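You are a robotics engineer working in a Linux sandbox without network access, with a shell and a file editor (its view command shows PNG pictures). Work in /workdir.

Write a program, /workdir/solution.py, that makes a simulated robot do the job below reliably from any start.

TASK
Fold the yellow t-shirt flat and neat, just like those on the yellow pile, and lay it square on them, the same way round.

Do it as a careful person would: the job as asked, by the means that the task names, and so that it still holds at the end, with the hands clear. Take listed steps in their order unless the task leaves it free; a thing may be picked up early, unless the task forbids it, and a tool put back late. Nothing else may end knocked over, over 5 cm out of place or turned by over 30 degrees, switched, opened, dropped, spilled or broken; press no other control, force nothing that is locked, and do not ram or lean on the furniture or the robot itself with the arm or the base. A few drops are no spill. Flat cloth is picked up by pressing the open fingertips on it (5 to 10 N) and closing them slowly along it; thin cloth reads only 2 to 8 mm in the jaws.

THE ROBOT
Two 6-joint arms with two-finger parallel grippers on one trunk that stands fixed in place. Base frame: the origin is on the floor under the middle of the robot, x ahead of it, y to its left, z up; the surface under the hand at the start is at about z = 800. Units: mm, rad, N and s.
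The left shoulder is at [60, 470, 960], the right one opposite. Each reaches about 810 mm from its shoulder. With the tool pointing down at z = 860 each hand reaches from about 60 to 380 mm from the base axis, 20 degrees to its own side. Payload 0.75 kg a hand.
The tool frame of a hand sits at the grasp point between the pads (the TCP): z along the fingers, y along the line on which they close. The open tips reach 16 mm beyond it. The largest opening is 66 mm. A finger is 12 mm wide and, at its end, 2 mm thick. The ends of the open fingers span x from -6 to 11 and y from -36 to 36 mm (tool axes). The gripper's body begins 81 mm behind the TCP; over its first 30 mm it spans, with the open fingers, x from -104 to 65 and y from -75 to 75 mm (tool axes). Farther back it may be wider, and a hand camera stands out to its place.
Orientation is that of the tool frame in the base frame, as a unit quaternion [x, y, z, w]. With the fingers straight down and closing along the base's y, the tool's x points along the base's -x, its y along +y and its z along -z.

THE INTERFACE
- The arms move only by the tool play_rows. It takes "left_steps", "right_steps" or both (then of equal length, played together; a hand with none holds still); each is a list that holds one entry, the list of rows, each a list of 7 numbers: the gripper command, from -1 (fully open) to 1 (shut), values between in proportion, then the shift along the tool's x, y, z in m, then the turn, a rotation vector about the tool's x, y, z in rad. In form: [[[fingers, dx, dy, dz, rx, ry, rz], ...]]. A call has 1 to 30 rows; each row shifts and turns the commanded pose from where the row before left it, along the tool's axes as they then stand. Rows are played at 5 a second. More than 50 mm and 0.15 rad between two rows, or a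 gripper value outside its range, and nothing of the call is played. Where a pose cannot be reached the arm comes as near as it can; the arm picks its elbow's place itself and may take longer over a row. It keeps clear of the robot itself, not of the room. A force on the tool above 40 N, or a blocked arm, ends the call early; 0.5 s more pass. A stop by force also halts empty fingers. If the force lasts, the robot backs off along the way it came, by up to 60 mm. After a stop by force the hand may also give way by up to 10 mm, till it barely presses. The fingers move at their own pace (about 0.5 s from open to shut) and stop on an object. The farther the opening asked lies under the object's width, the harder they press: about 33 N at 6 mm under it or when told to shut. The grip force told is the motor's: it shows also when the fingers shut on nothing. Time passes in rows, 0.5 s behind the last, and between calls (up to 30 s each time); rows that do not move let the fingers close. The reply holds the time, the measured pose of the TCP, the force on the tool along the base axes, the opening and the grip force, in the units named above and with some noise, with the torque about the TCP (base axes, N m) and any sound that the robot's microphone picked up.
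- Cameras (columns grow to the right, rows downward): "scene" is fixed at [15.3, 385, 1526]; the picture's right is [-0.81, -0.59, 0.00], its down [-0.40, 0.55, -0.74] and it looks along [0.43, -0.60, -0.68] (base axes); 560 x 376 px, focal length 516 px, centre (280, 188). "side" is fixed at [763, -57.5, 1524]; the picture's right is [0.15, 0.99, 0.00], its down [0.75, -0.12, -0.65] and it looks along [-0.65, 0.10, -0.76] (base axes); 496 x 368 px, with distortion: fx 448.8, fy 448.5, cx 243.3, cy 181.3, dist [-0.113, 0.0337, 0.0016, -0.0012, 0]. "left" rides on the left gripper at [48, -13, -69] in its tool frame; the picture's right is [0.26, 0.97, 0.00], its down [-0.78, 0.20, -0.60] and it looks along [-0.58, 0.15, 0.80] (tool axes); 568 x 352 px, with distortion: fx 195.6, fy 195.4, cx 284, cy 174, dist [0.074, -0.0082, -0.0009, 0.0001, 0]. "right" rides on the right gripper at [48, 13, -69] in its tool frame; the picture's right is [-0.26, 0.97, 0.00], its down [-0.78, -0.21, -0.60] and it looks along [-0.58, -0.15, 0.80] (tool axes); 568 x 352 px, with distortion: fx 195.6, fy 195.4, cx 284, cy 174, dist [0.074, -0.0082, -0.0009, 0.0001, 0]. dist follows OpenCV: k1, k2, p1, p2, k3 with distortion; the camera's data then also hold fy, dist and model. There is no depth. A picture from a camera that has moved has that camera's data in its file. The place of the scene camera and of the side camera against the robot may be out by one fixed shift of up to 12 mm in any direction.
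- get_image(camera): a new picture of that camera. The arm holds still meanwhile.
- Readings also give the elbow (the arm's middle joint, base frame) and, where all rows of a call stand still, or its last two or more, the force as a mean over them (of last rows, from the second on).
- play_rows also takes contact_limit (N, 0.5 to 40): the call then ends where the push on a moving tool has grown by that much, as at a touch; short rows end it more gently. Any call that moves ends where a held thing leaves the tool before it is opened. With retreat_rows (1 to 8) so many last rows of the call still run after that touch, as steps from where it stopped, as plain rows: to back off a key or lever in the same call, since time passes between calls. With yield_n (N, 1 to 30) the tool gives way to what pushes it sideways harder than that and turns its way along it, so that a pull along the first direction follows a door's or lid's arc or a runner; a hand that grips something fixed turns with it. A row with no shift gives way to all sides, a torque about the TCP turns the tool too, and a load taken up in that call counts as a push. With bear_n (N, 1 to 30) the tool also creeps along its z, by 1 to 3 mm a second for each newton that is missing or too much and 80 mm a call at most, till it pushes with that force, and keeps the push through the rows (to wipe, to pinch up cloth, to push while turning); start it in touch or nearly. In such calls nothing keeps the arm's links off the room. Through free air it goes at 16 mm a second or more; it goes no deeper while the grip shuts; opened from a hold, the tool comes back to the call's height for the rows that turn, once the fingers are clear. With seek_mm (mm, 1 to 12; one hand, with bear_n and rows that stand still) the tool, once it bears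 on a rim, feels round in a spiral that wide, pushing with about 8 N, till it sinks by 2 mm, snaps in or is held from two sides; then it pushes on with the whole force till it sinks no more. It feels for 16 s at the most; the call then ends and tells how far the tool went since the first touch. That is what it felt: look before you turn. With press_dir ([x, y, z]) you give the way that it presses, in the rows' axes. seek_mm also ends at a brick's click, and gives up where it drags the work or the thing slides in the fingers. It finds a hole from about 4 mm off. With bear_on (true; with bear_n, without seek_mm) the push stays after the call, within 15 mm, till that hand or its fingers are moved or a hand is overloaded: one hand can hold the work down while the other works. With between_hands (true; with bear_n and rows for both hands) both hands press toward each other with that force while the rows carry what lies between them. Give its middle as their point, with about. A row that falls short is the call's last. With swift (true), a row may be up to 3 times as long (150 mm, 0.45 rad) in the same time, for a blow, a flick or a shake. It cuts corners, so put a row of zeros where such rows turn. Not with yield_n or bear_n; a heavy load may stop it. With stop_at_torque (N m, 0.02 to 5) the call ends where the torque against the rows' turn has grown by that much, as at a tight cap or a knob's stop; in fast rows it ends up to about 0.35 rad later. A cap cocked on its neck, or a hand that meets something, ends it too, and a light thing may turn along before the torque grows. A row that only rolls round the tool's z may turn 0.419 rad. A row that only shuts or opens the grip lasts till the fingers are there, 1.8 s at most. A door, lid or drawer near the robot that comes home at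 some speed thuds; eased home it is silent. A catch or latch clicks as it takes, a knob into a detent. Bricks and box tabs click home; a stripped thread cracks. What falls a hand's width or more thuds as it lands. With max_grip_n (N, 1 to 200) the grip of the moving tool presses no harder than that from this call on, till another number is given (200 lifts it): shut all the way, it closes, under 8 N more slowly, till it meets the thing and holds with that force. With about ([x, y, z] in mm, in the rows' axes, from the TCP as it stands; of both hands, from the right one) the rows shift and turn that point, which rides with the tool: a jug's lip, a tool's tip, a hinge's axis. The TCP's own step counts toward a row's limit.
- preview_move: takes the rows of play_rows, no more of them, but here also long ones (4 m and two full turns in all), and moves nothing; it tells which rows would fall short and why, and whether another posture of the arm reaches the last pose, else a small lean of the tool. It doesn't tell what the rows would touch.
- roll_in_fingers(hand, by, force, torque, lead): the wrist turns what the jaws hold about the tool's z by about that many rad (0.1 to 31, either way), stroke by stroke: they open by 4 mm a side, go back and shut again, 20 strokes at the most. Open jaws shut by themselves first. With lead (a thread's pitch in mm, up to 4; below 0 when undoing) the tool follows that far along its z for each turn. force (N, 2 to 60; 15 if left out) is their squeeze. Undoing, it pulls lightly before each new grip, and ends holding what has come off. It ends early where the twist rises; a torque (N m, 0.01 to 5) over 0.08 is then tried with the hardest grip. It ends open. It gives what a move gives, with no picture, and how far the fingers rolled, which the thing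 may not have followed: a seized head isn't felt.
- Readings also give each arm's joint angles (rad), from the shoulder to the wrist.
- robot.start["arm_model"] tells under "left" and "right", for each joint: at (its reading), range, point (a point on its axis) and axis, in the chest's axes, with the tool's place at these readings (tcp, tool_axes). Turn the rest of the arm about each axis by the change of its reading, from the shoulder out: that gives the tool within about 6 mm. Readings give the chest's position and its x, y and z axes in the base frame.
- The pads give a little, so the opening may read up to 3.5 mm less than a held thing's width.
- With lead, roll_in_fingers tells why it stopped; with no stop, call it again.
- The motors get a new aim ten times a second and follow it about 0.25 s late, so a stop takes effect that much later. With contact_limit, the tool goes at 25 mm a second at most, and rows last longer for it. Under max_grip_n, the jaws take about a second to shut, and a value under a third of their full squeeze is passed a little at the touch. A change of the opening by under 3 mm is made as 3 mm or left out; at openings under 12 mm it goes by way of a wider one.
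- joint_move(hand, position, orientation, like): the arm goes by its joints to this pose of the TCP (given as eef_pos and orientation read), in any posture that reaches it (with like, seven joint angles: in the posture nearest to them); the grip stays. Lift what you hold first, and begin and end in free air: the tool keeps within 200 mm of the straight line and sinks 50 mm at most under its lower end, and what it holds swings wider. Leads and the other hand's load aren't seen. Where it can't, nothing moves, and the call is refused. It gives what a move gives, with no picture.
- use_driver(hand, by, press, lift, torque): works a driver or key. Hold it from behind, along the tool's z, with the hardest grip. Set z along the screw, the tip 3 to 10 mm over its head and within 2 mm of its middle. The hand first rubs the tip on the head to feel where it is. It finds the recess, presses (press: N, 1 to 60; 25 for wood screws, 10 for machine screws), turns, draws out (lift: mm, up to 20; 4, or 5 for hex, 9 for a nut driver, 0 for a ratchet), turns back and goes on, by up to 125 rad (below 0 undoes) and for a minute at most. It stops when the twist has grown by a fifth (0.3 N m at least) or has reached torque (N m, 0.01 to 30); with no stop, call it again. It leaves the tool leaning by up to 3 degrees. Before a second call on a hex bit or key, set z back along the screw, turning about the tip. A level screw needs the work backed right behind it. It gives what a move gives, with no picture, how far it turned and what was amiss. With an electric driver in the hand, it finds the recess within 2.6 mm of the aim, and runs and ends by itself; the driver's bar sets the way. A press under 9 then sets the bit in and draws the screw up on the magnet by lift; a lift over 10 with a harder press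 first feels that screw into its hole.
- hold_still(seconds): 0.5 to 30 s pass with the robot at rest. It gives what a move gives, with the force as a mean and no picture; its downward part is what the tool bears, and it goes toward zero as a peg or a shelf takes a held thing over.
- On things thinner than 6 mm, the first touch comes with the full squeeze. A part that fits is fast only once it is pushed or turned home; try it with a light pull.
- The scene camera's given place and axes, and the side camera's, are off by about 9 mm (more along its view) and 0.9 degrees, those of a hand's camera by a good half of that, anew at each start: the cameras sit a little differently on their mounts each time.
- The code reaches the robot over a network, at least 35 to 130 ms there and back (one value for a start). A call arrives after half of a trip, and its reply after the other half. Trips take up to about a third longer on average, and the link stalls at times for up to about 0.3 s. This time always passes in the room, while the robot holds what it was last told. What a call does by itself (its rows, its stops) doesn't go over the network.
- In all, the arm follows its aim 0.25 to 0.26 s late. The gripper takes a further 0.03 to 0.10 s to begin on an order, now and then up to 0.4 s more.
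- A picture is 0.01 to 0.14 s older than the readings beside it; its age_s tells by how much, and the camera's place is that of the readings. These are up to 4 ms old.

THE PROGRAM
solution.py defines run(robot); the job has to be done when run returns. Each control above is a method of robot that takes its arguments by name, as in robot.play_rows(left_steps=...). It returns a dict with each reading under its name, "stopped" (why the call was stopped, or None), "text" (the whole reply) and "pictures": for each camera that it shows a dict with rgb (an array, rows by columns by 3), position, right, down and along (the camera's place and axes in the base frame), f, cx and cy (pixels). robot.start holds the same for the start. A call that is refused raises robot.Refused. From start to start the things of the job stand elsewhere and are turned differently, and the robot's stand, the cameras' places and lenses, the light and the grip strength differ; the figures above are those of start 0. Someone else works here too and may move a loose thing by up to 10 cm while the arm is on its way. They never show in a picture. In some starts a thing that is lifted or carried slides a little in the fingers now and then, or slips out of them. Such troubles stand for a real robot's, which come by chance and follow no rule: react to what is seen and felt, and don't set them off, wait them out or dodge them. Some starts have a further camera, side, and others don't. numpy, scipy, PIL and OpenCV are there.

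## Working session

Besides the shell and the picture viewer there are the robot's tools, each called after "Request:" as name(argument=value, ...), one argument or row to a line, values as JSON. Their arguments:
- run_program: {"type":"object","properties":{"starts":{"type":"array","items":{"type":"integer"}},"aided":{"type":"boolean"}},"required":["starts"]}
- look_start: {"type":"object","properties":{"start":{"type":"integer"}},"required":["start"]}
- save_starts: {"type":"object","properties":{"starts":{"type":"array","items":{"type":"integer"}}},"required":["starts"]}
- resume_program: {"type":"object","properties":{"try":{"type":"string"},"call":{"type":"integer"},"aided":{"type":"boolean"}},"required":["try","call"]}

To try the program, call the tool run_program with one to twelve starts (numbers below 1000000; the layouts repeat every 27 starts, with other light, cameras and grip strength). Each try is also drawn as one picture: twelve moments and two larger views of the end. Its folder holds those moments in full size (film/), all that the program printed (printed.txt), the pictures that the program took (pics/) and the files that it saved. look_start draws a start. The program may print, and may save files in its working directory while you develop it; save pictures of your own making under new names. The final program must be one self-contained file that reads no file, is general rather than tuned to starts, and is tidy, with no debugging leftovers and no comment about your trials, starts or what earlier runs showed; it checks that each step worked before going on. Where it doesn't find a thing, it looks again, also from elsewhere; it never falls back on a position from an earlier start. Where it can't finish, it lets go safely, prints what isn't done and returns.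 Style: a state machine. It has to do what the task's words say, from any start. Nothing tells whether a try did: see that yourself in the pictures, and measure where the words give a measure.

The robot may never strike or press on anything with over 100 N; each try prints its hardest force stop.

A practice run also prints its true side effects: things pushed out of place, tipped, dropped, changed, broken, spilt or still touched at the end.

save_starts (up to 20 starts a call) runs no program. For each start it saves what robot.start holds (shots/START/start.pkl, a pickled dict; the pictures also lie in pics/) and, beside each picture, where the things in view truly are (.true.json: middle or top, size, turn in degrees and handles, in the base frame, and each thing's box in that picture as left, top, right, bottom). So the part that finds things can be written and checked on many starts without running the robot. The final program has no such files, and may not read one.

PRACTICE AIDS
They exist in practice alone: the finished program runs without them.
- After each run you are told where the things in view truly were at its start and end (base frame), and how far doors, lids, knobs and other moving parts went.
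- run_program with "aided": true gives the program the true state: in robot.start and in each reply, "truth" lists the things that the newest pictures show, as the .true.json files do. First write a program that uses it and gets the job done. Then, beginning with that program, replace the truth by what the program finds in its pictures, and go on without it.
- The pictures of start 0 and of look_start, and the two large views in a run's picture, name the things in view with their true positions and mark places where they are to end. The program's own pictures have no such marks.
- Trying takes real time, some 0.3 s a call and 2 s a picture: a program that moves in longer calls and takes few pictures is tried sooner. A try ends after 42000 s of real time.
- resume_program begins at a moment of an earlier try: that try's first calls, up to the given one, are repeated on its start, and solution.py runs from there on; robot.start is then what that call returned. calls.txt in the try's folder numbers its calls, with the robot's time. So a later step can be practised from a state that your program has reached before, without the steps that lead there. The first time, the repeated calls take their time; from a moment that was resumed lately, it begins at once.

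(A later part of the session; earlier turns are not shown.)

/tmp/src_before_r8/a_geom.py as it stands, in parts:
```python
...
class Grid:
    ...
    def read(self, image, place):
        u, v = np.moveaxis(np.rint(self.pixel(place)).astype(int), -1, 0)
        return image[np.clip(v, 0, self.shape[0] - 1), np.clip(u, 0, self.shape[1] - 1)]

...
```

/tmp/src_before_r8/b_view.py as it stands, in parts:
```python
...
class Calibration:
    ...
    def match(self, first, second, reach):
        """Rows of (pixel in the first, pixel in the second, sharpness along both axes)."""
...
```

View /workdir/view/a.png

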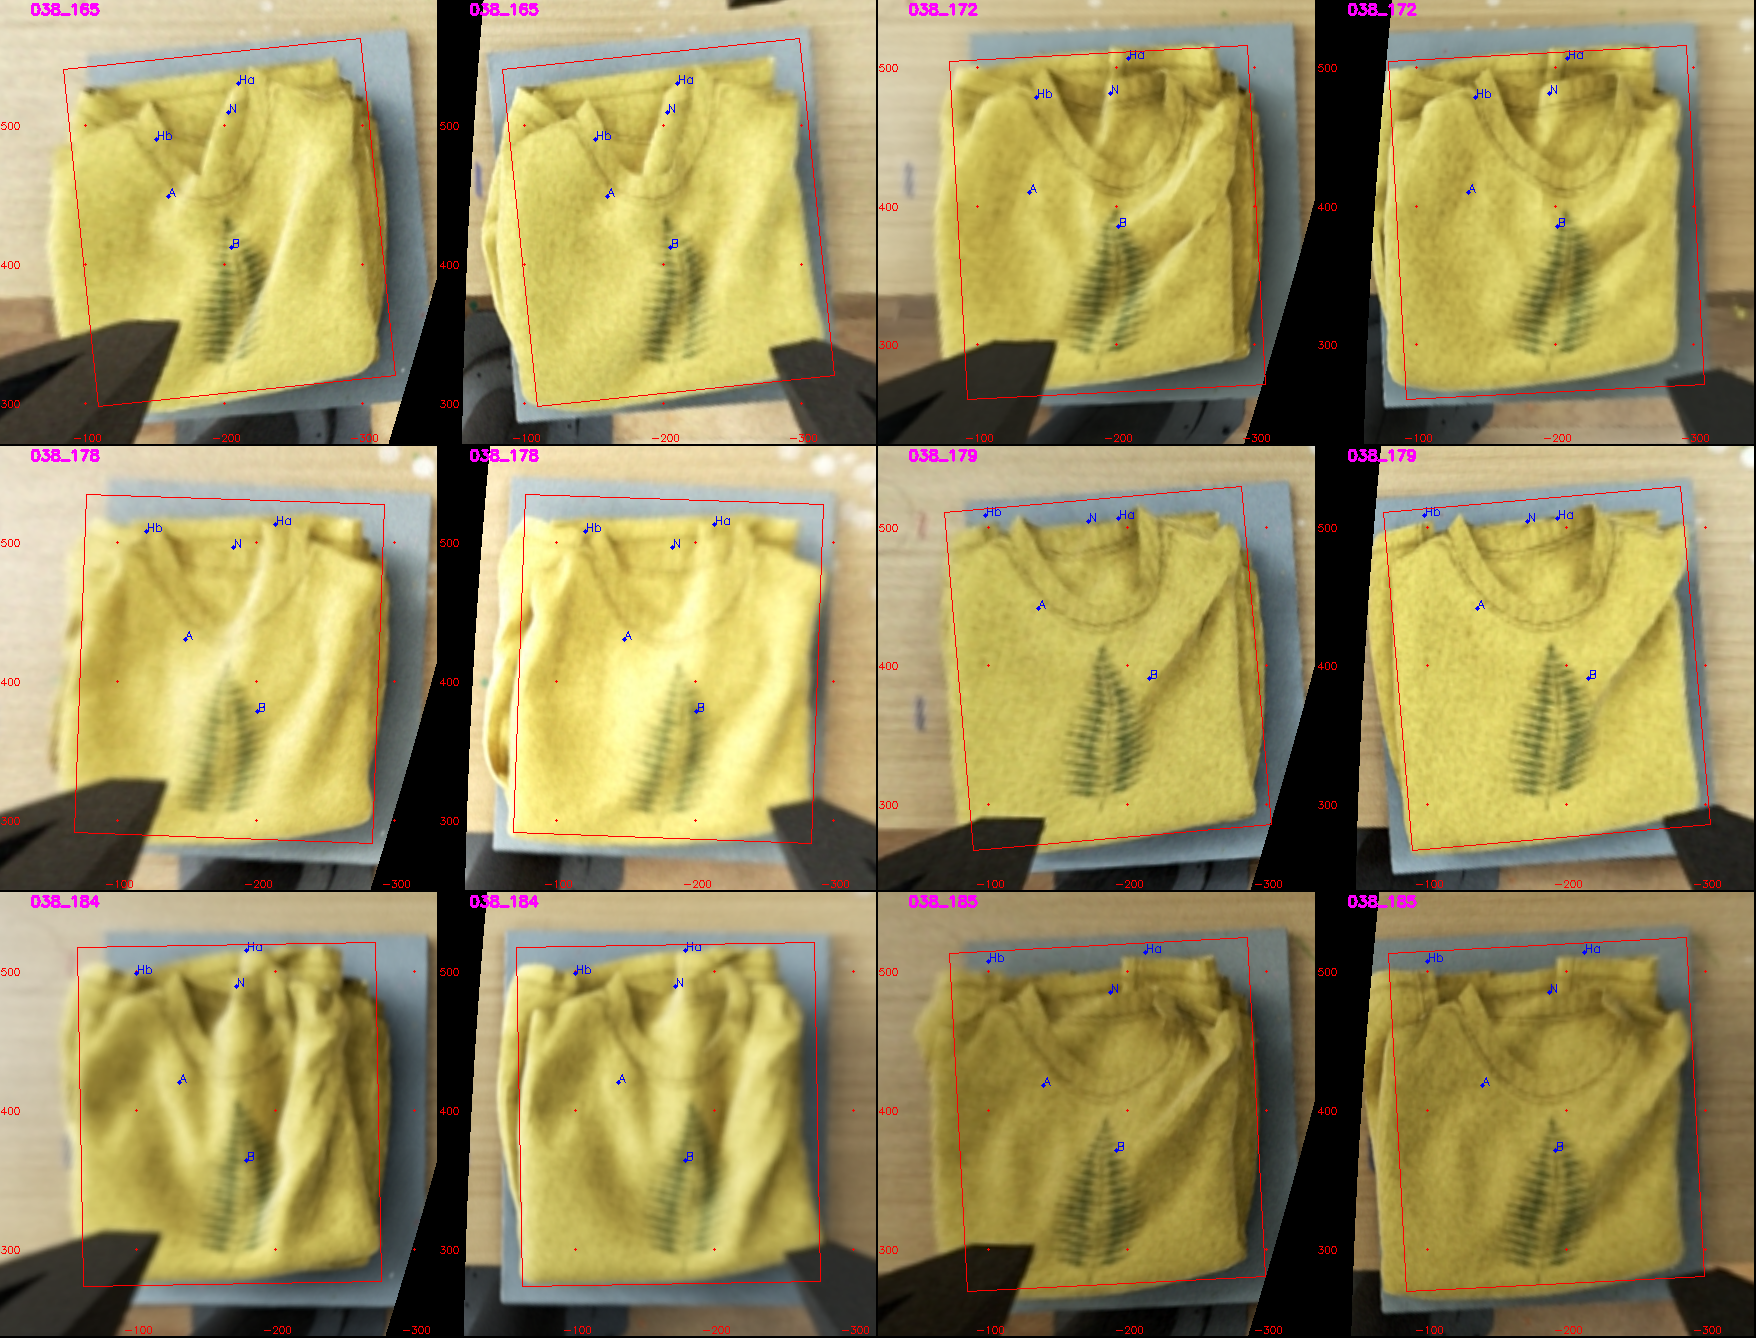

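```bash
cd /workdir; cat tools/st.py; grep -A3 -E "== (fetch_pile|stack|inspect|put_back)" runs/038_start184/log.txt | cut -c1-260; sed -n '/== stack/,/== inspect/p' runs/038_start184/log.txt | cut -c1-200
```

```text
"""st.py RUN state[,state] [res]: ortho photo of the last survey views made in these states"""
exec(open('/workdir/tools/dv.py').read())
def last_views(d,state,n=None):
    F=sorted(glob.glob(f'{d}/v*_{state}_*.pkl')); out=[]
    for f in F[::-1]:
        if out and abs(pickle.load(open(f,'rb'))['rep']['time_s']-pickle.load(open(out[-1],'rb'))['rep']['time_s'])>5: break
        out.append(f)
    return out[::-1]
def marks(im,G,f):
    for t in pickle.load(open(f,'rb'))['rep'].get('truth',[]):
        if t['name']=='yellow t-shirt':
            for p,n in zip(t['own_corners']+[t['neck']],['Hb','Ha','A','B','N']): dot(im,G,p,n)
if __name__=='__main__':
    res=float(sys.argv[3]) if len(sys.argv)>3 else 2.; G=Grid(220,820,-400,380,res); ims=[]; lab=[]
    for state in sys.argv[2].split(','):
        for d in runs(sys.argv[1]):
            F=last_views(d,state)
            if not F: continue
            C=calib(d); V=[C.correct(load(f)) for f in F]; im=photo(V,G); ticks(im,G)
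            for p in Sight(V,G).patches()[:1]: draw(im,G,p.outline)
            marks(im,G,F[-1]); ims.append(im); lab.append(d.split('/')[-1].replace('start','')+' '+state)
    sheet(ims,int(1600/G.shape[1]),'/workdir/view/a.png',lab)
== fetch_pile call 117 t 161.0
   truth [[396, 12, 806], [489, 15, 804], [421, 72, 808], [483, 113, 813]] neck [464.0, 4.0, 802.0] top 846.0 corners [[342, 229, 811], [366, 1, 820], [556, 18, 811], [541, 230, 815]]
   board truth [490.0, -617.0, 804.0] 2.0 top [491.0, -610.0, 840.0] -87.0 seen (array([ 488., -618.]), 2)
  #118 rows=14 t=164.8 dt=3.8 wall=3039
--
== stack call 133 t 193.5
   truth [[396, 12, 806], [489, 15, 804], [421, 72, 808], [483, 113, 813]] neck [464.0, 4.0, 802.0] top 846.0 corners [[342, 229, 811], [366, 1, 820], [556, 18, 811], [541, 230, 815]]
   board truth [395.0, -174.0, 804.0] -1.0 top [397.0, -167.0, 840.0] -89.0 seen (array([ 396. , -176.7]), -2)
  #134 rows=6 t=195.5 dt=2.0 wall=3158
--
== inspect call 151 t 220.8
   truth [[499, -100, 865], [515, -179, 865], [420, -131, 867], [364, -179, 866]] neck [489.0, -172.0, 868.0] top 898.0 corners [[281, -59, 853], [304, -275, 868], [519, -246, 855], [506, -57, 854]]
   board truth [395.0, -174.0, 804.0] -1.0 top [397.0, -167.0, 840.0] -89.0 seen (array([ 396. , -176.7]), -2)
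  #152 rows=14 t=224.2 dt=3.4 wall=4040
--
== put_back call 157 t 229.8
   truth [[499, -100, 865], [515, -179, 865], [420, -131, 867], [364, -179, 866]] neck [489.0, -172.0, 868.0] top 898.0 corners [[281, -59, 853], [304, -275, 868], [519, -246, 855], [506, -57, 854]]
   board truth [395.0, -174.0, 804.0] -1.0 top [397.0, -167.0, 840.0] -89.0 seen (array([ 396. , -176.7]), -2)
  #158 rows=8 t=232.2 dt=2.4 wall=4059
== stack call 133 t 193.5
   truth [[396, 12, 806], [489, 15, 804], [421, 72, 808], [483, 113, 813]] neck [464.0, 4.0, 802.0] top 846.0 corners [[342, 229, 811], [366, 1, 820], [556, 18, 811], [541, 230, 815]]
   board truth [395.0, -174.0, 804.0] -1.0 top [397.0, -167.0, 840.0] -89.0 seen (array([ 396. , -176.7]), -2)
  #134 rows=6 t=195.5 dt=2.0 wall=3158
      l [362, 25, 849, -54, 6, 5] err=[-3.3 -1.3  6.3] F=[-0.7  2.4 -0.3] open=65.6   
  #135 rows=3 t=196.6 dt=1.1 wall=3171
      l [361, 27, 796, -54, 6, 5] err=[-0.4 -6.8  8.6] F=[ 0.8 -1.2  1.4] open=65.6   
  #136 rows=10 t=199.2 dt=2.6 wall=3257
      l [391, 51, 787, -54, 17, 12] err=[ -0.9 -12.5  17.4] F=[-2.7 -0.8 11. ] open=7.7   
  #137 rows=3 t=200.3 dt=1.1 wall=3298
      l [391, 51, 832, -54, 17, 12] err=[-2.2 -4.2  4.4] F=[-0.4  0.8 -2.5] open=7.0   
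      peek truth [[406, 22, 832], [480, 10, 804], [414, 70, 810], [477, 107, 813]] neck [455.0, 0.0, 802.0] top 866.0
  #139 rows=4 t=201.9 dt=1.6 wall=3360
      l [373, 44, 826, -54, 41, -9] err=[ 0.2 -2.4  3.1] F=[ 2.1 -3.7 -1.1] open=7.0   
      peek truth [[388, 16, 841], [481, 9, 804], [412, 69, 809], [476, 107, 813]] neck [456.0, 0.0, 802.0] top 861.0
  #141 rows=7 t=203.9 dt=2.0 wall=3445
      l [373, 44, 826, -54, 41, -9] err=[-0.1 -2.4  3.4] F=[ 1.4 -3.6 -1.3] open=7.0
      r [542, 20, 855, 6, 29, 11] err=[ 0.9 -1.5  2.8] F=[-4.5 -4.3 -0.1] open=65.9   
  #142 rows=3 t=205.1 dt=1.2 wall=3496
      l [373, 44, 826, -54, 41, -9] err=[-0.6 -3.   2.9] F=[ 0.2 -0.1  0.5] open=7.0
      r [540, 18, 802, 6, 29, 11] err=[3.1 2.4 9. ] F=[-1.3 -0.7  9.2] open=65.9   
  #143 rows=10 t=207.7 dt=2.6 wall=3604
      l [373, 44, 826, -54, 41, -9] err=[-1.2 -2.6  2.4] F=[-0.1  0.6  0.8] open=7.0
      r [535, 55, 797, 6, 28, 24] err=[ 7.4  0.2 15.2] F=[ 0.  -2.3  8.1] open=7.4   
      peek truth [[387, 16, 841], [496, 23, 818], [415, 69, 809], [477, 107, 814]] neck [469.0, 16.0, 819.0] top 860.0
  #145 rows=3 t=208.8 dt=1.1 wall=3644
      l [373, 44, 826, -54, 41, -9] err=[-1.3 -2.5  2.2] F=[-0.3 -0.2  0.9] open=7.0
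      r [535, 55, 832, 6, 28, 24] err=[ 1.6 -2.3 -1.4] F=[-0.2 -0.9 -2. ] open=7.0   
      peek truth [[387, 16, 840], [491, 18, 831], [414, 69, 809], [477, 107, 813]] neck [465.0, 10.0, 819.0] top 860.0
  #147 rows=24 t=214.3 dt=5.5 wall=3826
      l [267, -89, 1081, -90, 0, -48] err=[-0.7  1.3  5.1] F=[-2.4  3.8 -2. ] open=6.7
      r [267, -248, 1091, -90, 0, 12] err=[ 0.3 -0.8 -1.9] F=[1.1 1.3 0. ] open=6.7   
      peek truth [[261, -113, 1106], [243, -212, 1122], [249, -136, 1044], [263, -195, 1006]] neck [252.0, -183.0, 1110.0] top 1131.0
  #149 rows=17 t=218.4 dt=4.1 wall=3978
      l [458, -89, 885, -30, -20, -63] err=[ 1.4 -2.7  8.1] F=[ 1.7 -1.3  0.5] open=6.7
      r [467, -248, 887, -90, -30, 12] err=[ 0.3 -0.8  1.3] F=[-4.8 -1.3 -1.2] open=6.7   
      peek truth [[481, -112, 901], [479, -207, 928], [422, -135, 870], [363, -180, 865]] neck [476.0, -184.0, 907.0] top 931.0
  #151 rows=7 t=220.8 dt=2.4 wall=4033
      l [479, -19, 971, -30, -20, -63] err=[-0.6 -1.3  6.5] F=[-0.8  0.1 -2.4] open=27.5
      r [535, -275, 973, -90, -19, 17] err=[2.6 2.1 1.9] F=[5.1 0.7 0.2] open=27.8   
== inspect call 151 t 220.8
```

```bash
cd /workdir; cat > tools/rel.py <<'E'
"""rel.py RUNS: truth of pack and stack in their own frames"""
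import re,sys,glob,ast,numpy as np
np.set_printoptions(precision=0,suppress=True,linewidth=200)
def truth(line):
    m=re.match(r'\s+truth (\[\[.*?\]\]) neck (\[.*?\]) top (\S+) corners (\[\[.*\]\])',line)
    return [np.array(ast.literal_eval(m.group(i)),float) for i in (1,2,3,4)]
for R in sys.argv[1].split(','):
  for d in sorted(glob.glob(f'/workdir/runs/{R}*')):
    L=open(d+'/log.txt').read().split('\n'); S={}
    for i,l in enumerate(L):
        if l.startswith('== ') and i+1<len(L) and 'truth' in L[i+1] and 'neck' in L[i+1]: S.setdefault(l.split()[1],[]).append((truth(L[i+1]),L[i+2]))
    ins=[i for i,l in enumerate(L) if l.startswith('   inspect')]
    if not ins: continue
    nxt=next(i for i in range(ins[0],len(L)) if L[i].startswith('== '))
    pk=S['stack'][0][0]; st=truth(L[nxt+1]); m=re.search(r'top (\[.*?\]) (\S+)',L[nxt+2]); c=np.array(ast.literal_eval(m.group(1)))[:2]; a=np.radians(float(m.group(2))+90)
    A=np.array([[np.cos(a),np.sin(a)],[-np.sin(a),np.cos(a)]])
    col=[l for l in L if l.startswith('   collar')][-1].split()[-1][:5]
    print(d[-8:],'ahead',col,'pack top',pk[2]-800,'stack top',st[2]-850)
    print('   pack  Hb-N',pk[0][0][:2]-pk[1][:2],'Ha-N',pk[0][1][:2]-pk[1][:2],'corners-N',(pk[3][:,:2]-pk[1][:2]).ravel())
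    f=lambda p:(p[...,:2]-c)@A.T
    print('   stack N',f(st[1]),'Hb-N',f(st[0][0])-f(st[1]),'Ha-N',f(st[0][1])-f(st[1]),'corners',f(st[3]).ravel())
E
python3 tools/rel.py 036,037,038
```

```text
start112 ahead 10.0 pack top 52.0 stack top 44.0
   pack  Hb-N [-65.  21.] Ha-N [53. 28.] corners-N [-116.   21.  113.   10.  107.  228.  -95.  237.]
   stack N [ 94. -19.] Hb-N [15. 69.] Ha-N [ 17. -50.] corners [-110.  -91.  119.  -98.  117.  107.  -99.  123.]
start114 ahead 10.0 pack top 36.0 stack top 41.0
   pack  Hb-N [-70.  17.] Ha-N [36. 14.] corners-N [-105.  230. -105.   11.  112.   10.  105.  229.]
   stack N [88. -7.] Hb-N [15. 89.] Ha-N [ 32. -24.] corners [-119.  107. -105. -105.  121.  -82.  109.  116.]
start119 ahead 10.0 pack top 79.0 stack top 49.0
   pack  Hb-N [-74.  63.] Ha-N [33. 13.] corners-N [-120.   23.  105.    8.   97.  224.  -92.  228.]
   stack N [100. -13.] Hb-N [-51.  80.] Ha-N [  5. -24.] corners [-110.  109. -122.  -93.  113.  -94.   78.  106.]
start133 ahead 10.0 pack top 52.0 stack top 46.0
   pack  Hb-N [-70.  34.] Ha-N [40.  8.] corners-N [-100.  225. -111.   15.  120.   16.  110.  226.]
   stack N [80. -4.] Hb-N [-20.  74.] Ha-N [ 29. -29.] corners [-121.  105. -116. -117.  115.  -78.   83.   97.]
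start161 ahead -5.68 pack top 51.0 stack top 44.0
   pack  Hb-N [-72.  27.] Ha-N [54. 13.] corners-N [ -95.  233. -102.   14.  118.   15.  116.  231.]
   stack N [ 92. -17.] Hb-N [-1. 91.] Ha-N [ 19. -41.] corners [-118.   90. -111. -120.  110. -108.  102.   88.]
start165 ahead 22.0 pack top 42.0 stack top 38.0
   pack  Hb-N [-47.  35.] Ha-N [38. 24.] corners-N [ -92.  233. -100.   20.  119.   14.  101.  233.]
   stack N [79. -7.] Hb-N [-13.  54.] Ha-N [20. -9.] corners [-120.  113. -107.  -92.  114.  -90.  114.   96.]
start172 ahead 22.99 pack top 45.0 stack top 39.0
   pack  Hb-N [-47.  26.] Ha-N [21.  8.] corners-N [-116.  231. -102.    6.  104.   11.   83.  227.]
   stack N [93. -7.] Hb-N [-0. 53.] Ha-N [ 24. -14.] corners [-117.  115. -106.  -85.  118.  -84.  113.  109.]
start178 ahead 12.0 pack top 46.0 stack top 39.0
   pack  Hb-N [-53.  14.] Ha-N [42.  9.] corners-N [-98. 228. -85.  -1. 114.   8. 116. 218.]
   stack N [87.  0.] Hb-N [10. 63.] Ha-N [ 18. -29.] corners [-124.  113. -103. -104.  112.  -91.  110.  110.]
start179 ahead 13.0 pack top 45.0 stack top 39.0
   pack  Hb-N [-68.  17.] Ha-N [35. 25.] corners-N [-100.   19.  114.    7.  115.  224.  -87.  239.]
   stack N [107.   5.] Hb-N [10. 73.] Ha-N [  0. -22.] corners [-120.  108. -106.  -96.  113.  -85.  116.  114.]
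start184 ahead 20.0 pack top 46.0 stack top 48.0
   pack  Hb-N [-68.   8.] Ha-N [25. 11.] corners-N [-122.  225.  -98.   -3.   92.   14.   77.  226.]
   stack N [92. -7.] Hb-N [11. 72.] Ha-N [26. -7.] corners [-114.  110.  -95. -106.  121.  -81.  111.  108.]
start185 ahead 6.999 pack top 41.0 stack top 41.0
   pack  Hb-N [-86.  -3.] Ha-N [34.  9.] corners-N [-100.  217. -107.    1.  113.   10.  109.  229.]
   stack N [88. -7.] Hb-N [27. 87.] Ha-N [ 28. -26.] corners [-118.  120. -108.  -92.  111.  -89.  113.  117.]
```

```bash
cd /workdir; cat tools/hf.py; python3 tools/hf.py 038
```

```text
"""hf.py RUNS: strip before and pack after the half fold"""
exec(open('/workdir/tools/st.py').read().split("if __name__")[0])
ims=[];lab=[]
for R in sys.argv[1].split(','):
  for d in runs(R):
    F=last_views(d,'check_pack'); F0=last_views(d,'check_strip')
    if not F or not F0: continue
    C=calib(d); row=[]
    for FF,box,h in ((F0,(290,590,-350,190),807),(F,(290,590,-60,270),815)):
        V=[C.correct(load(f)) for f in FF]; G=Grid(*box,1.4); im=photo(V,G,h); ticks(im,G); marks(im,G,FF[-1]); row.append(im)
    ims.append(np.hstack(row)); lab.append(d.split('/')[-1].replace('start',''))
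sheet(ims,3,'/workdir/view/a.png',lab)
```

View /workdir/view/a.png

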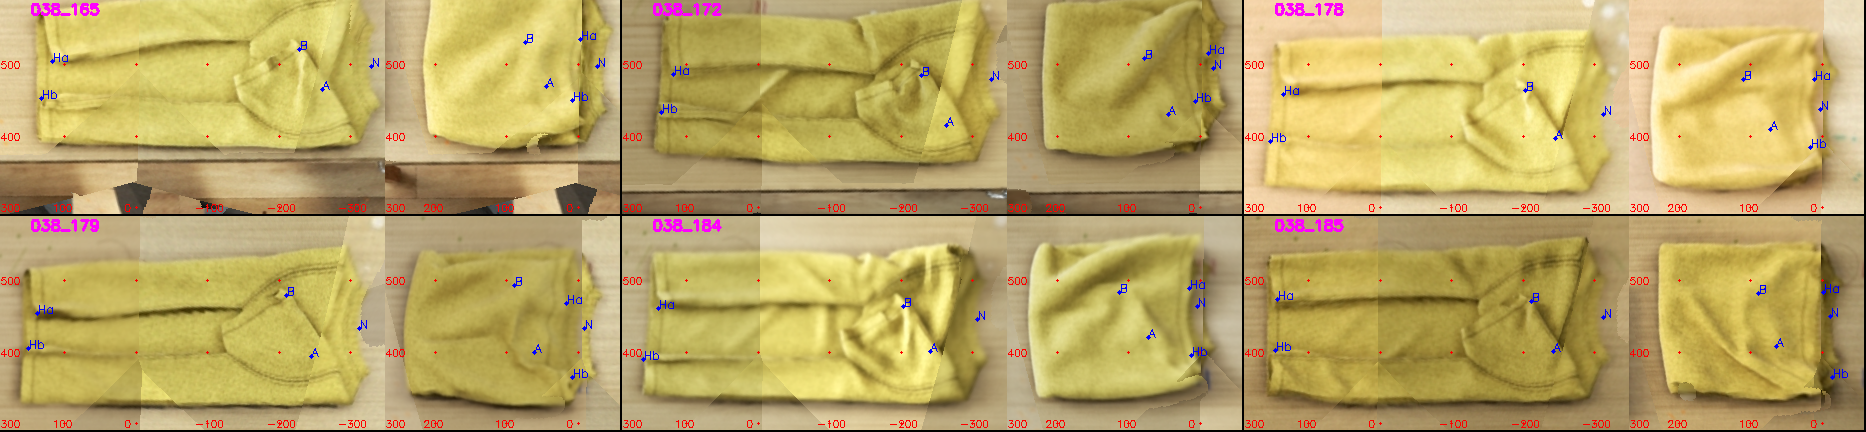

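```bash
cd /workdir; cat > tools/pk.py <<'E'
import re,sys,glob,ast,numpy as np
np.set_printoptions(precision=0,suppress=True,linewidth=200)
for R in sys.argv[1].split(','):
  for d in sorted(glob.glob(f'/workdir/runs/{R}*')):
    s=open(d+'/log.txt').read()
    if '== stack' not in s: continue
    s=s[s.index('== stack'):]; s=s[:s.find('\n==',5)]
    print(d[-8:]); hands={}; first=None
    for l in s.split('\n'):
        m=re.match(r'\s+([lr]) (\[.*?\]) err=\[(.*?)\] F=\[(.*?)\] open=(\S+)',l)
        if m: hands[m.group(1)]=(np.array(ast.literal_eval(m.group(2)))[:3]+np.array(m.group(3).split(),float),m.group(5),ast.literal_eval(m.group(2))[3],np.array(m.group(4).split(),float))
        m=re.search(r'truth (\[\[.*?\]\]) neck (\[.*?\]) top (\S+)',l)
        if m:
            c=np.array(ast.literal_eval(m.group(1)),float); n=np.array(ast.literal_eval(m.group(2)))
            P=np.array([c[0],c[1],n,c[2],c[3]])
            if first is None: first=P; print('   start Hb,Ha,N',P[0],P[1],P[2]); continue
            if P[2][2]<850 and P[2][1]>-80: print('   d Hb',P[0]-first[0],'Ha',P[1]-first[1],'N',P[2]-first[2],'A',(P[3]-first[3])[:2],'B',(P[4]-first[4])[:2],'|',*[f'{h} {v[0]} {v[1]} yaw{v[2]}' for h,v in hands.items()])
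            else: print('   air: gap',round(np.linalg.norm(hands['l'][0]-hands['r'][0])),'Fy',hands['l'][3][1],hands['r'][3][1],'Hb-l',P[0]-hands['l'][0],'Ha-r',P[1]-hands['r'][0],'N-l',P[2]-hands['l'][0],'N-r',P[2]-hands['r'][0])
E
python3 tools/pk.py 038
```

```text
start165
   start Hb,Ha,N [450.   8. 805.] [535.  -3. 812.] [497. -27. 802.]
   d Hb [-3.  7.  8.] Ha [-12.  -8.  -3.] N [-12.  -5.   1.] A [-10.  -5.] B [-9. -9.] | l [432.  16. 838.] 5.7 yaw-59
   d Hb [-7.  1.  6.] Ha [-12.  -8.  -3.] N [-12.  -6.   0.] A [-11.  -7.] B [-9. -9.] | l [417.  15. 828.] 5.7 yaw-59
   d Hb [-8.  0.  5.] Ha [-9. -3.  0.] N [-3. -1.  4.] A [-9. -8.] B [-8. -9.] | l [415.  14. 828.] 5.7 yaw-59 r [584.  25. 817.] 7.5 yaw20
   d Hb [-8.  0.  5.] Ha [-15.  -3.   3.] N [-6. -4.  6.] A [-10.  -7.] B [-8. -9.] | l [415.  14. 827.] 5.7 yaw-59 r [580.  23. 834.] 7.3 yaw20
   air: gap 166 Fy 5.7 2.0 Hb-l [-13. -26. -18.] Ha-r [-21.  56.  11.] N-l [-40. -84.  -0.] N-r [-56.  81.   6.]
   air: gap 164 Fy -1.1 -1.4 Hb-l [-11. -38.  -9.] Ha-r [-1. 64. 13.] N-l [ 10. -94. -10.] N-r [-8. 69. -7.]
start172
   start Hb,Ha,N [448.   7. 806.] [516. -11. 804.] [495. -19. 802.]
   d Hb [ 3. -2. 11.] Ha [-6. -3.  0.] N [-5. -3.  0.] A [-1. -1.] B [-3. -4.] | l [425.  33. 836.] 6.7 yaw-58
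   d Hb [-3. -4. 27.] Ha [-6. -4.  3.] N [-4. -1. 10.] A [-2. -2.] B [-3. -5.] | l [410.  33. 826.] 6.7 yaw-58
   d Hb [-4. -2. 26.] Ha [ 2.  6. 17.] N [ 5. 11. 22.] A [-2. -2.] B [-2. -3.] | l [408.  33. 825.] 6.7 yaw-58 r [574.  33. 813.] 7.7 yaw12
   d Hb [-5. -4. 26.] Ha [-2.  4. 31.] N [ 1.  6. 26.] A [-2. -2.] B [-2. -4.] | l [408.  33. 824.] 6.7 yaw-58 r [571.  31. 832.] 7.2 yaw12
   air: gap 161 Fy 3.1 2.1 Hb-l [ -6. -45.  15.] Ha-r [-37.  43.  23.] N-l [-23. -98.  27.] N-r [-34.  62.  17.]
   air: gap 159 Fy -0.8 -1.0 Hb-l [ 15. -42.   2.] Ha-r [-11.  46.  34.] N-l [  9. -92.  25.] N-r [-11.  66.  24.]
start178
   start Hb,Ha,N [384.  16. 807.] [479.  11. 806.] [437.   2. 802.]
   d Hb [12.  7. 20.] Ha [-3. -2. -1.] N [-3.  1.  0.] A [-3. -2.] B [-2. -2.] | l [382.  44. 835.] 6.6 yaw-60
   d Hb [-3.  4. 25.] Ha [-3. -2.  0.] N [-2.  0. 11.] A [-4. -2.] B [-2. -2.] | l [364.  40. 827.] 6.6 yaw-60
   d Hb [-3.  7. 25.] Ha [ 6. 15. 12.] N [ 6. 15. 19.] A [-4. -1.] B [-3.  0.] | l [361.  41. 826.] 6.6 yaw-60 r [527.  46. 810.] 7.3 yaw0
   d Hb [-6.  5. 24.] Ha [ 1. 11. 33.] N [ 1. 10. 26.] A [-4. -1.] B [-3. -1.] | l [361.  41. 826.] 6.6 yaw-60 r [523.  43. 837.] 6.9 yaw0
   air: gap 158 Fy 3.2 1.8 Hb-l [ -4. -23.  12.] Ha-r [-16.  35.  20.] N-l [-26. -80.  11.] N-r [-27.  78.  10.]
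   air: gap 154 Fy -0.2 -0.6 Hb-l [ 16. -20.   9.] Ha-r [ 4. 36. 27.] N-l [  6. -74.  18.] N-r [ 4. 79. 20.]
start179
   start Hb,Ha,N [365.   8. 806.] [468.  16. 809.] [433.  -9. 802.]
   d Hb [22. 11. 32.] Ha [-4. -1. -1.] N [-2.  1.  0.] A [-3.  0.] B [-2. -2.] | l [372.  36. 834.] 7.6 yaw-60
   d Hb [ 3.  6. 33.] Ha [-4. -1. -1.] N [-3.  0.  5.] A [-3. -1.] B [-2. -2.] | l [355.  32. 827.] 7.6 yaw-60
   d Hb [ 2.  6. 33.] Ha [ 1. 10. 10.] N [ 9. 20. 26.] A [-1. -3.] B [-2. -6.] | l [353.  32. 827.] 7.6 yaw-60 r [520.  36. 808.] 7.6 yaw0
   d Hb [ 1.  6. 33.] Ha [-6.  8. 28.] N [ 5. 11. 29.] A [-2. -4.] B [-1. -7.] | l [353.  32. 827.] 7.6 yaw-60 r [515.  32. 834.] 6.7 yaw0
   air: gap 156 Fy 4.6 2.2 Hb-l [  1. -18.  12.] Ha-r [-6. 59.  9.] N-l [-26. -85.   4.] N-r [-37.  70.   6.]
   air: gap 154 Fy 2.0 -1.3 Hb-l [ 18. -15.   6.] Ha-r [ 6. 62.  8.] N-l [ -1. -75.  18.] N-r [-13.  79.  19.]
start184
   start Hb,Ha,N [396.  12. 806.] [489.  15. 804.] [464.   4. 802.]
   d Hb [10. 10. 26.] Ha [-9. -5.  0.] N [-9. -4.  0.] A [-7. -2.] B [-6. -6.] | l [389.  47. 836.] 7.0 yaw-54
   d Hb [-8.  4. 35.] Ha [-8. -6.  0.] N [-8. -4.  0.] A [-9. -3.] B [-7. -6.] | l [373.  42. 829.] 7.0 yaw-54
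   d Hb [-9.  4. 35.] Ha [ 7.  8. 14.] N [ 5. 12. 17.] A [-6. -3.] B [-6. -6.] | l [372.  41. 828.] 7.0 yaw-54 r [542.  55. 812.] 7.4 yaw6
   d Hb [-9.  4. 34.] Ha [ 2.  3. 27.] N [ 1.  6. 17.] A [-7. -3.] B [-6. -6.] | l [372.  42. 828.] 7.0 yaw-54 r [537.  53. 831.] 7.0 yaw6
   air: gap 161 Fy 3.8 1.3 Hb-l [ -5. -25.  20.] Ha-r [-24.  37.  33.] N-l [-14. -95.  24.] N-r [-15.  66.  21.]
   air: gap 157 Fy -1.3 -1.3 Hb-l [ 22. -20.   8.] Ha-r [12. 42. 40.] N-l [ 17. -92.  14.] N-r [ 9. 65. 19.]
start185
   start Hb,Ha,N [364. -14. 802.] [484.  -2. 804.] [450. -11. 802.]
   d Hb [30. 12. 34.] Ha [-10.  -5.   0.] N [-10.  -3.   0.] A [-5. -1.] B [-8. -6.] | l [378.  42. 837.] 6.5 yaw-60
   d Hb [ 7. 12. 39.] Ha [-9. -6.  0.] N [-10.  -5.   4.] A [-7. -4.] B [-8. -6.] | l [361.  41. 828.] 6.5 yaw-60
   d Hb [ 7. 12. 37.] Ha [ 0. 10. 20.] N [ 3. 12. 23.] A [-5. -5.] B [-6. -6.] | l [360.  41. 828.] 6.5 yaw-60 r [526.  37. 809.] 6.5 yaw0
   d Hb [ 6. 13. 37.] Ha [-9.  6. 42.] N [-4.  5. 26.] A [-6. -5.] B [-6. -8.] | l [360.  41. 828.] 6.5 yaw-60 r [521.  33. 834.] 6.5 yaw0
   air: gap 156 Fy 4.0 2.5 Hb-l [-10. -32.  23.] Ha-r [-15.  35.  37.] N-l [-28. -90.   9.] N-r [-35.  66.   4.]
   air: gap 156 Fy -0.2 -2.4 Hb-l [ 40. -22.  15.] Ha-r [15. 34. 35.] N-l [ 12. -86.  21.] N-r [-5. 68. 23.]
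```

```bash
cd /workdir; cat > /tmp/x.py <<'E'
import re,sys,glob,ast,numpy as np
np.set_printoptions(precision=0,suppress=True,linewidth=200)
for d in sorted(glob.glob('/workdir/runs/038*')):
    s=open(d+'/log.txt').read()
    if '== stack' not in s: continue
    s=s[s.index('== stack'):]; s=s[:s.find('== put_back') if '== put_back' in s and '== clear' not in s else s.find('== clear')]+s[s.find('== put_back') if '== put_back' in s and '== clear' not in s else s.find('== clear'):][:400]
    T=[np.array(ast.literal_eval(a)+[ast.literal_eval(b)],float) for a,b in re.findall(r'truth (\[\[.*?\]\]) neck (\[.*?\])',s)]
    k=len(re.findall('peek truth',s[:s.index('== inspect')]))
    a,b=T[k],T[-1]
    print(d[-3:],'release shift Hb',(b-a)[0],'Ha',(b-a)[1],'A',(b-a)[2],'B',(b-a)[3],'N',(b-a)[4])
E
python3 /tmp/x.py; ls runs/038_start184/k*stack*; cat tools/sk.py
```

```text
165 release shift Hb [  9.   2. -22.] Ha [ 21.   4. -40.] A [ 0.  1. -1.] B [-1.  1.  0.] N [  7.   6. -26.]
172 release shift Hb [ 12.  10. -29.] Ha [ 46.  13. -58.] A [ 1.  1. -2.] B [-1.  0.  0.] N [ 21.   6. -48.]
178 release shift Hb [ 16.   9. -40.] Ha [ 31.  13. -54.] A [ 1.  0. -3.] B [-1.  0.  0.] N [ 14.   0. -54.]
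179 release shift Hb [ 19.  20. -35.] Ha [ 17.   1. -38.] A [ 0.  1. -2.] B [-1.  0. -1.] N [ 34.   6. -47.]
184 release shift Hb [ 18.  12. -36.] Ha [ 36.  28. -63.] A [-2.  4. -3.] B [1. 1. 1.] N [ 13.  12. -39.]
185 release shift Hb [ 17.  23. -51.] Ha [ 32.   8. -62.] A [ 1.  2. -2.] B [0. 0. 0.] N [ 23.  -1. -49.]
runs/038_start184/k138_stack_side.png
runs/038_start184/k140_stack_side.png
runs/038_start184/k144_stack_side.png
runs/038_start184/k146_stack_side.png
runs/038_start184/k148_stack_side.png
runs/038_start184/k150_stack_side.png
"""sk.py RUN [start]: side peeks, hang views and final of a stack"""
exec(open('/workdir/tools/st.py').read().split("if __name__")[0])
import glob
rows=[]
for R in sys.argv[1].split(','):
  for d in runs(R):
    if len(sys.argv)>2 and d.split('start')[-1] not in sys.argv[2].split(','): continue
    row=[]; S=400
    def fit(im):
        s=S/max(im.shape[:2]); im=cv2.resize(im,None,fx=s,fy=s,interpolation=cv2.INTER_CUBIC); o=np.zeros((S,S,3),np.uint8); o[:im.shape[0],:im.shape[1]]=im[:S,:S]; return o
    def raw(f): return pickle.load(open(f,'rb'))['pic']['rgb'][...,::-1].astype(np.uint8)
    for f in sorted(glob.glob(d+'/k*_stack*'))[-4:]: row.append(fit(cv2.imread(f)[50:350,80:380]))
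    for f in sorted(glob.glob(d+'/v*_stack*'))[-2:]: row.append(fit(raw(f)[:,108:460]))
    F=last_views(d,'inspect'); C=calib(d)
    if F:
        V=[C.correct(load(f)) for f in F]; G=Grid(230,600,-360,10,1.0); im=photo(V,G,868); ticks(im,G); marks(im,G,F[-1]); row.append(fit(im[...,::-1].copy()))
        row.append(fit(raw(F[0])[0:230,170:400]))
    while len(row)%4: row.append(np.zeros((S,S,3),np.uint8))
    for i in range(0,len(row),4):
        r=np.hstack(row[i:i+4]).copy(); cv2.putText(r,d.split('/')[-1],(4,18),0,.7,(0,0,255),2); rows.append(r)
cv2.imwrite('/workdir/view/a.png',np.vstack(rows))
```

```bash
cd /workdir; cat > /tmp/x.py <<'E'
import cv2,glob,numpy as np
rows=[]
for s in (184,179,185):
    F=sorted(glob.glob(f'/workdir/runs/038_start{s}/k*_stack*'))
    row=[]
    for f in (F[3],F[4],F[5]):
        im=cv2.imread(f); h,w=im.shape[:2]
        if 'side' in f: c=im[90:290,90:330] if f!=F[3] else im[130:330,170:410]
        else: c=im[60:260,160:400]
        row.append(cv2.resize(c,None,fx=2.5,fy=2.5,interpolation=cv2.INTER_CUBIC))
    rows.append(np.hstack(row))
cv2.imwrite('/workdir/view/a.png',np.vstack(rows))
E
python3 /tmp/x.py
```

```text
(no output)
```

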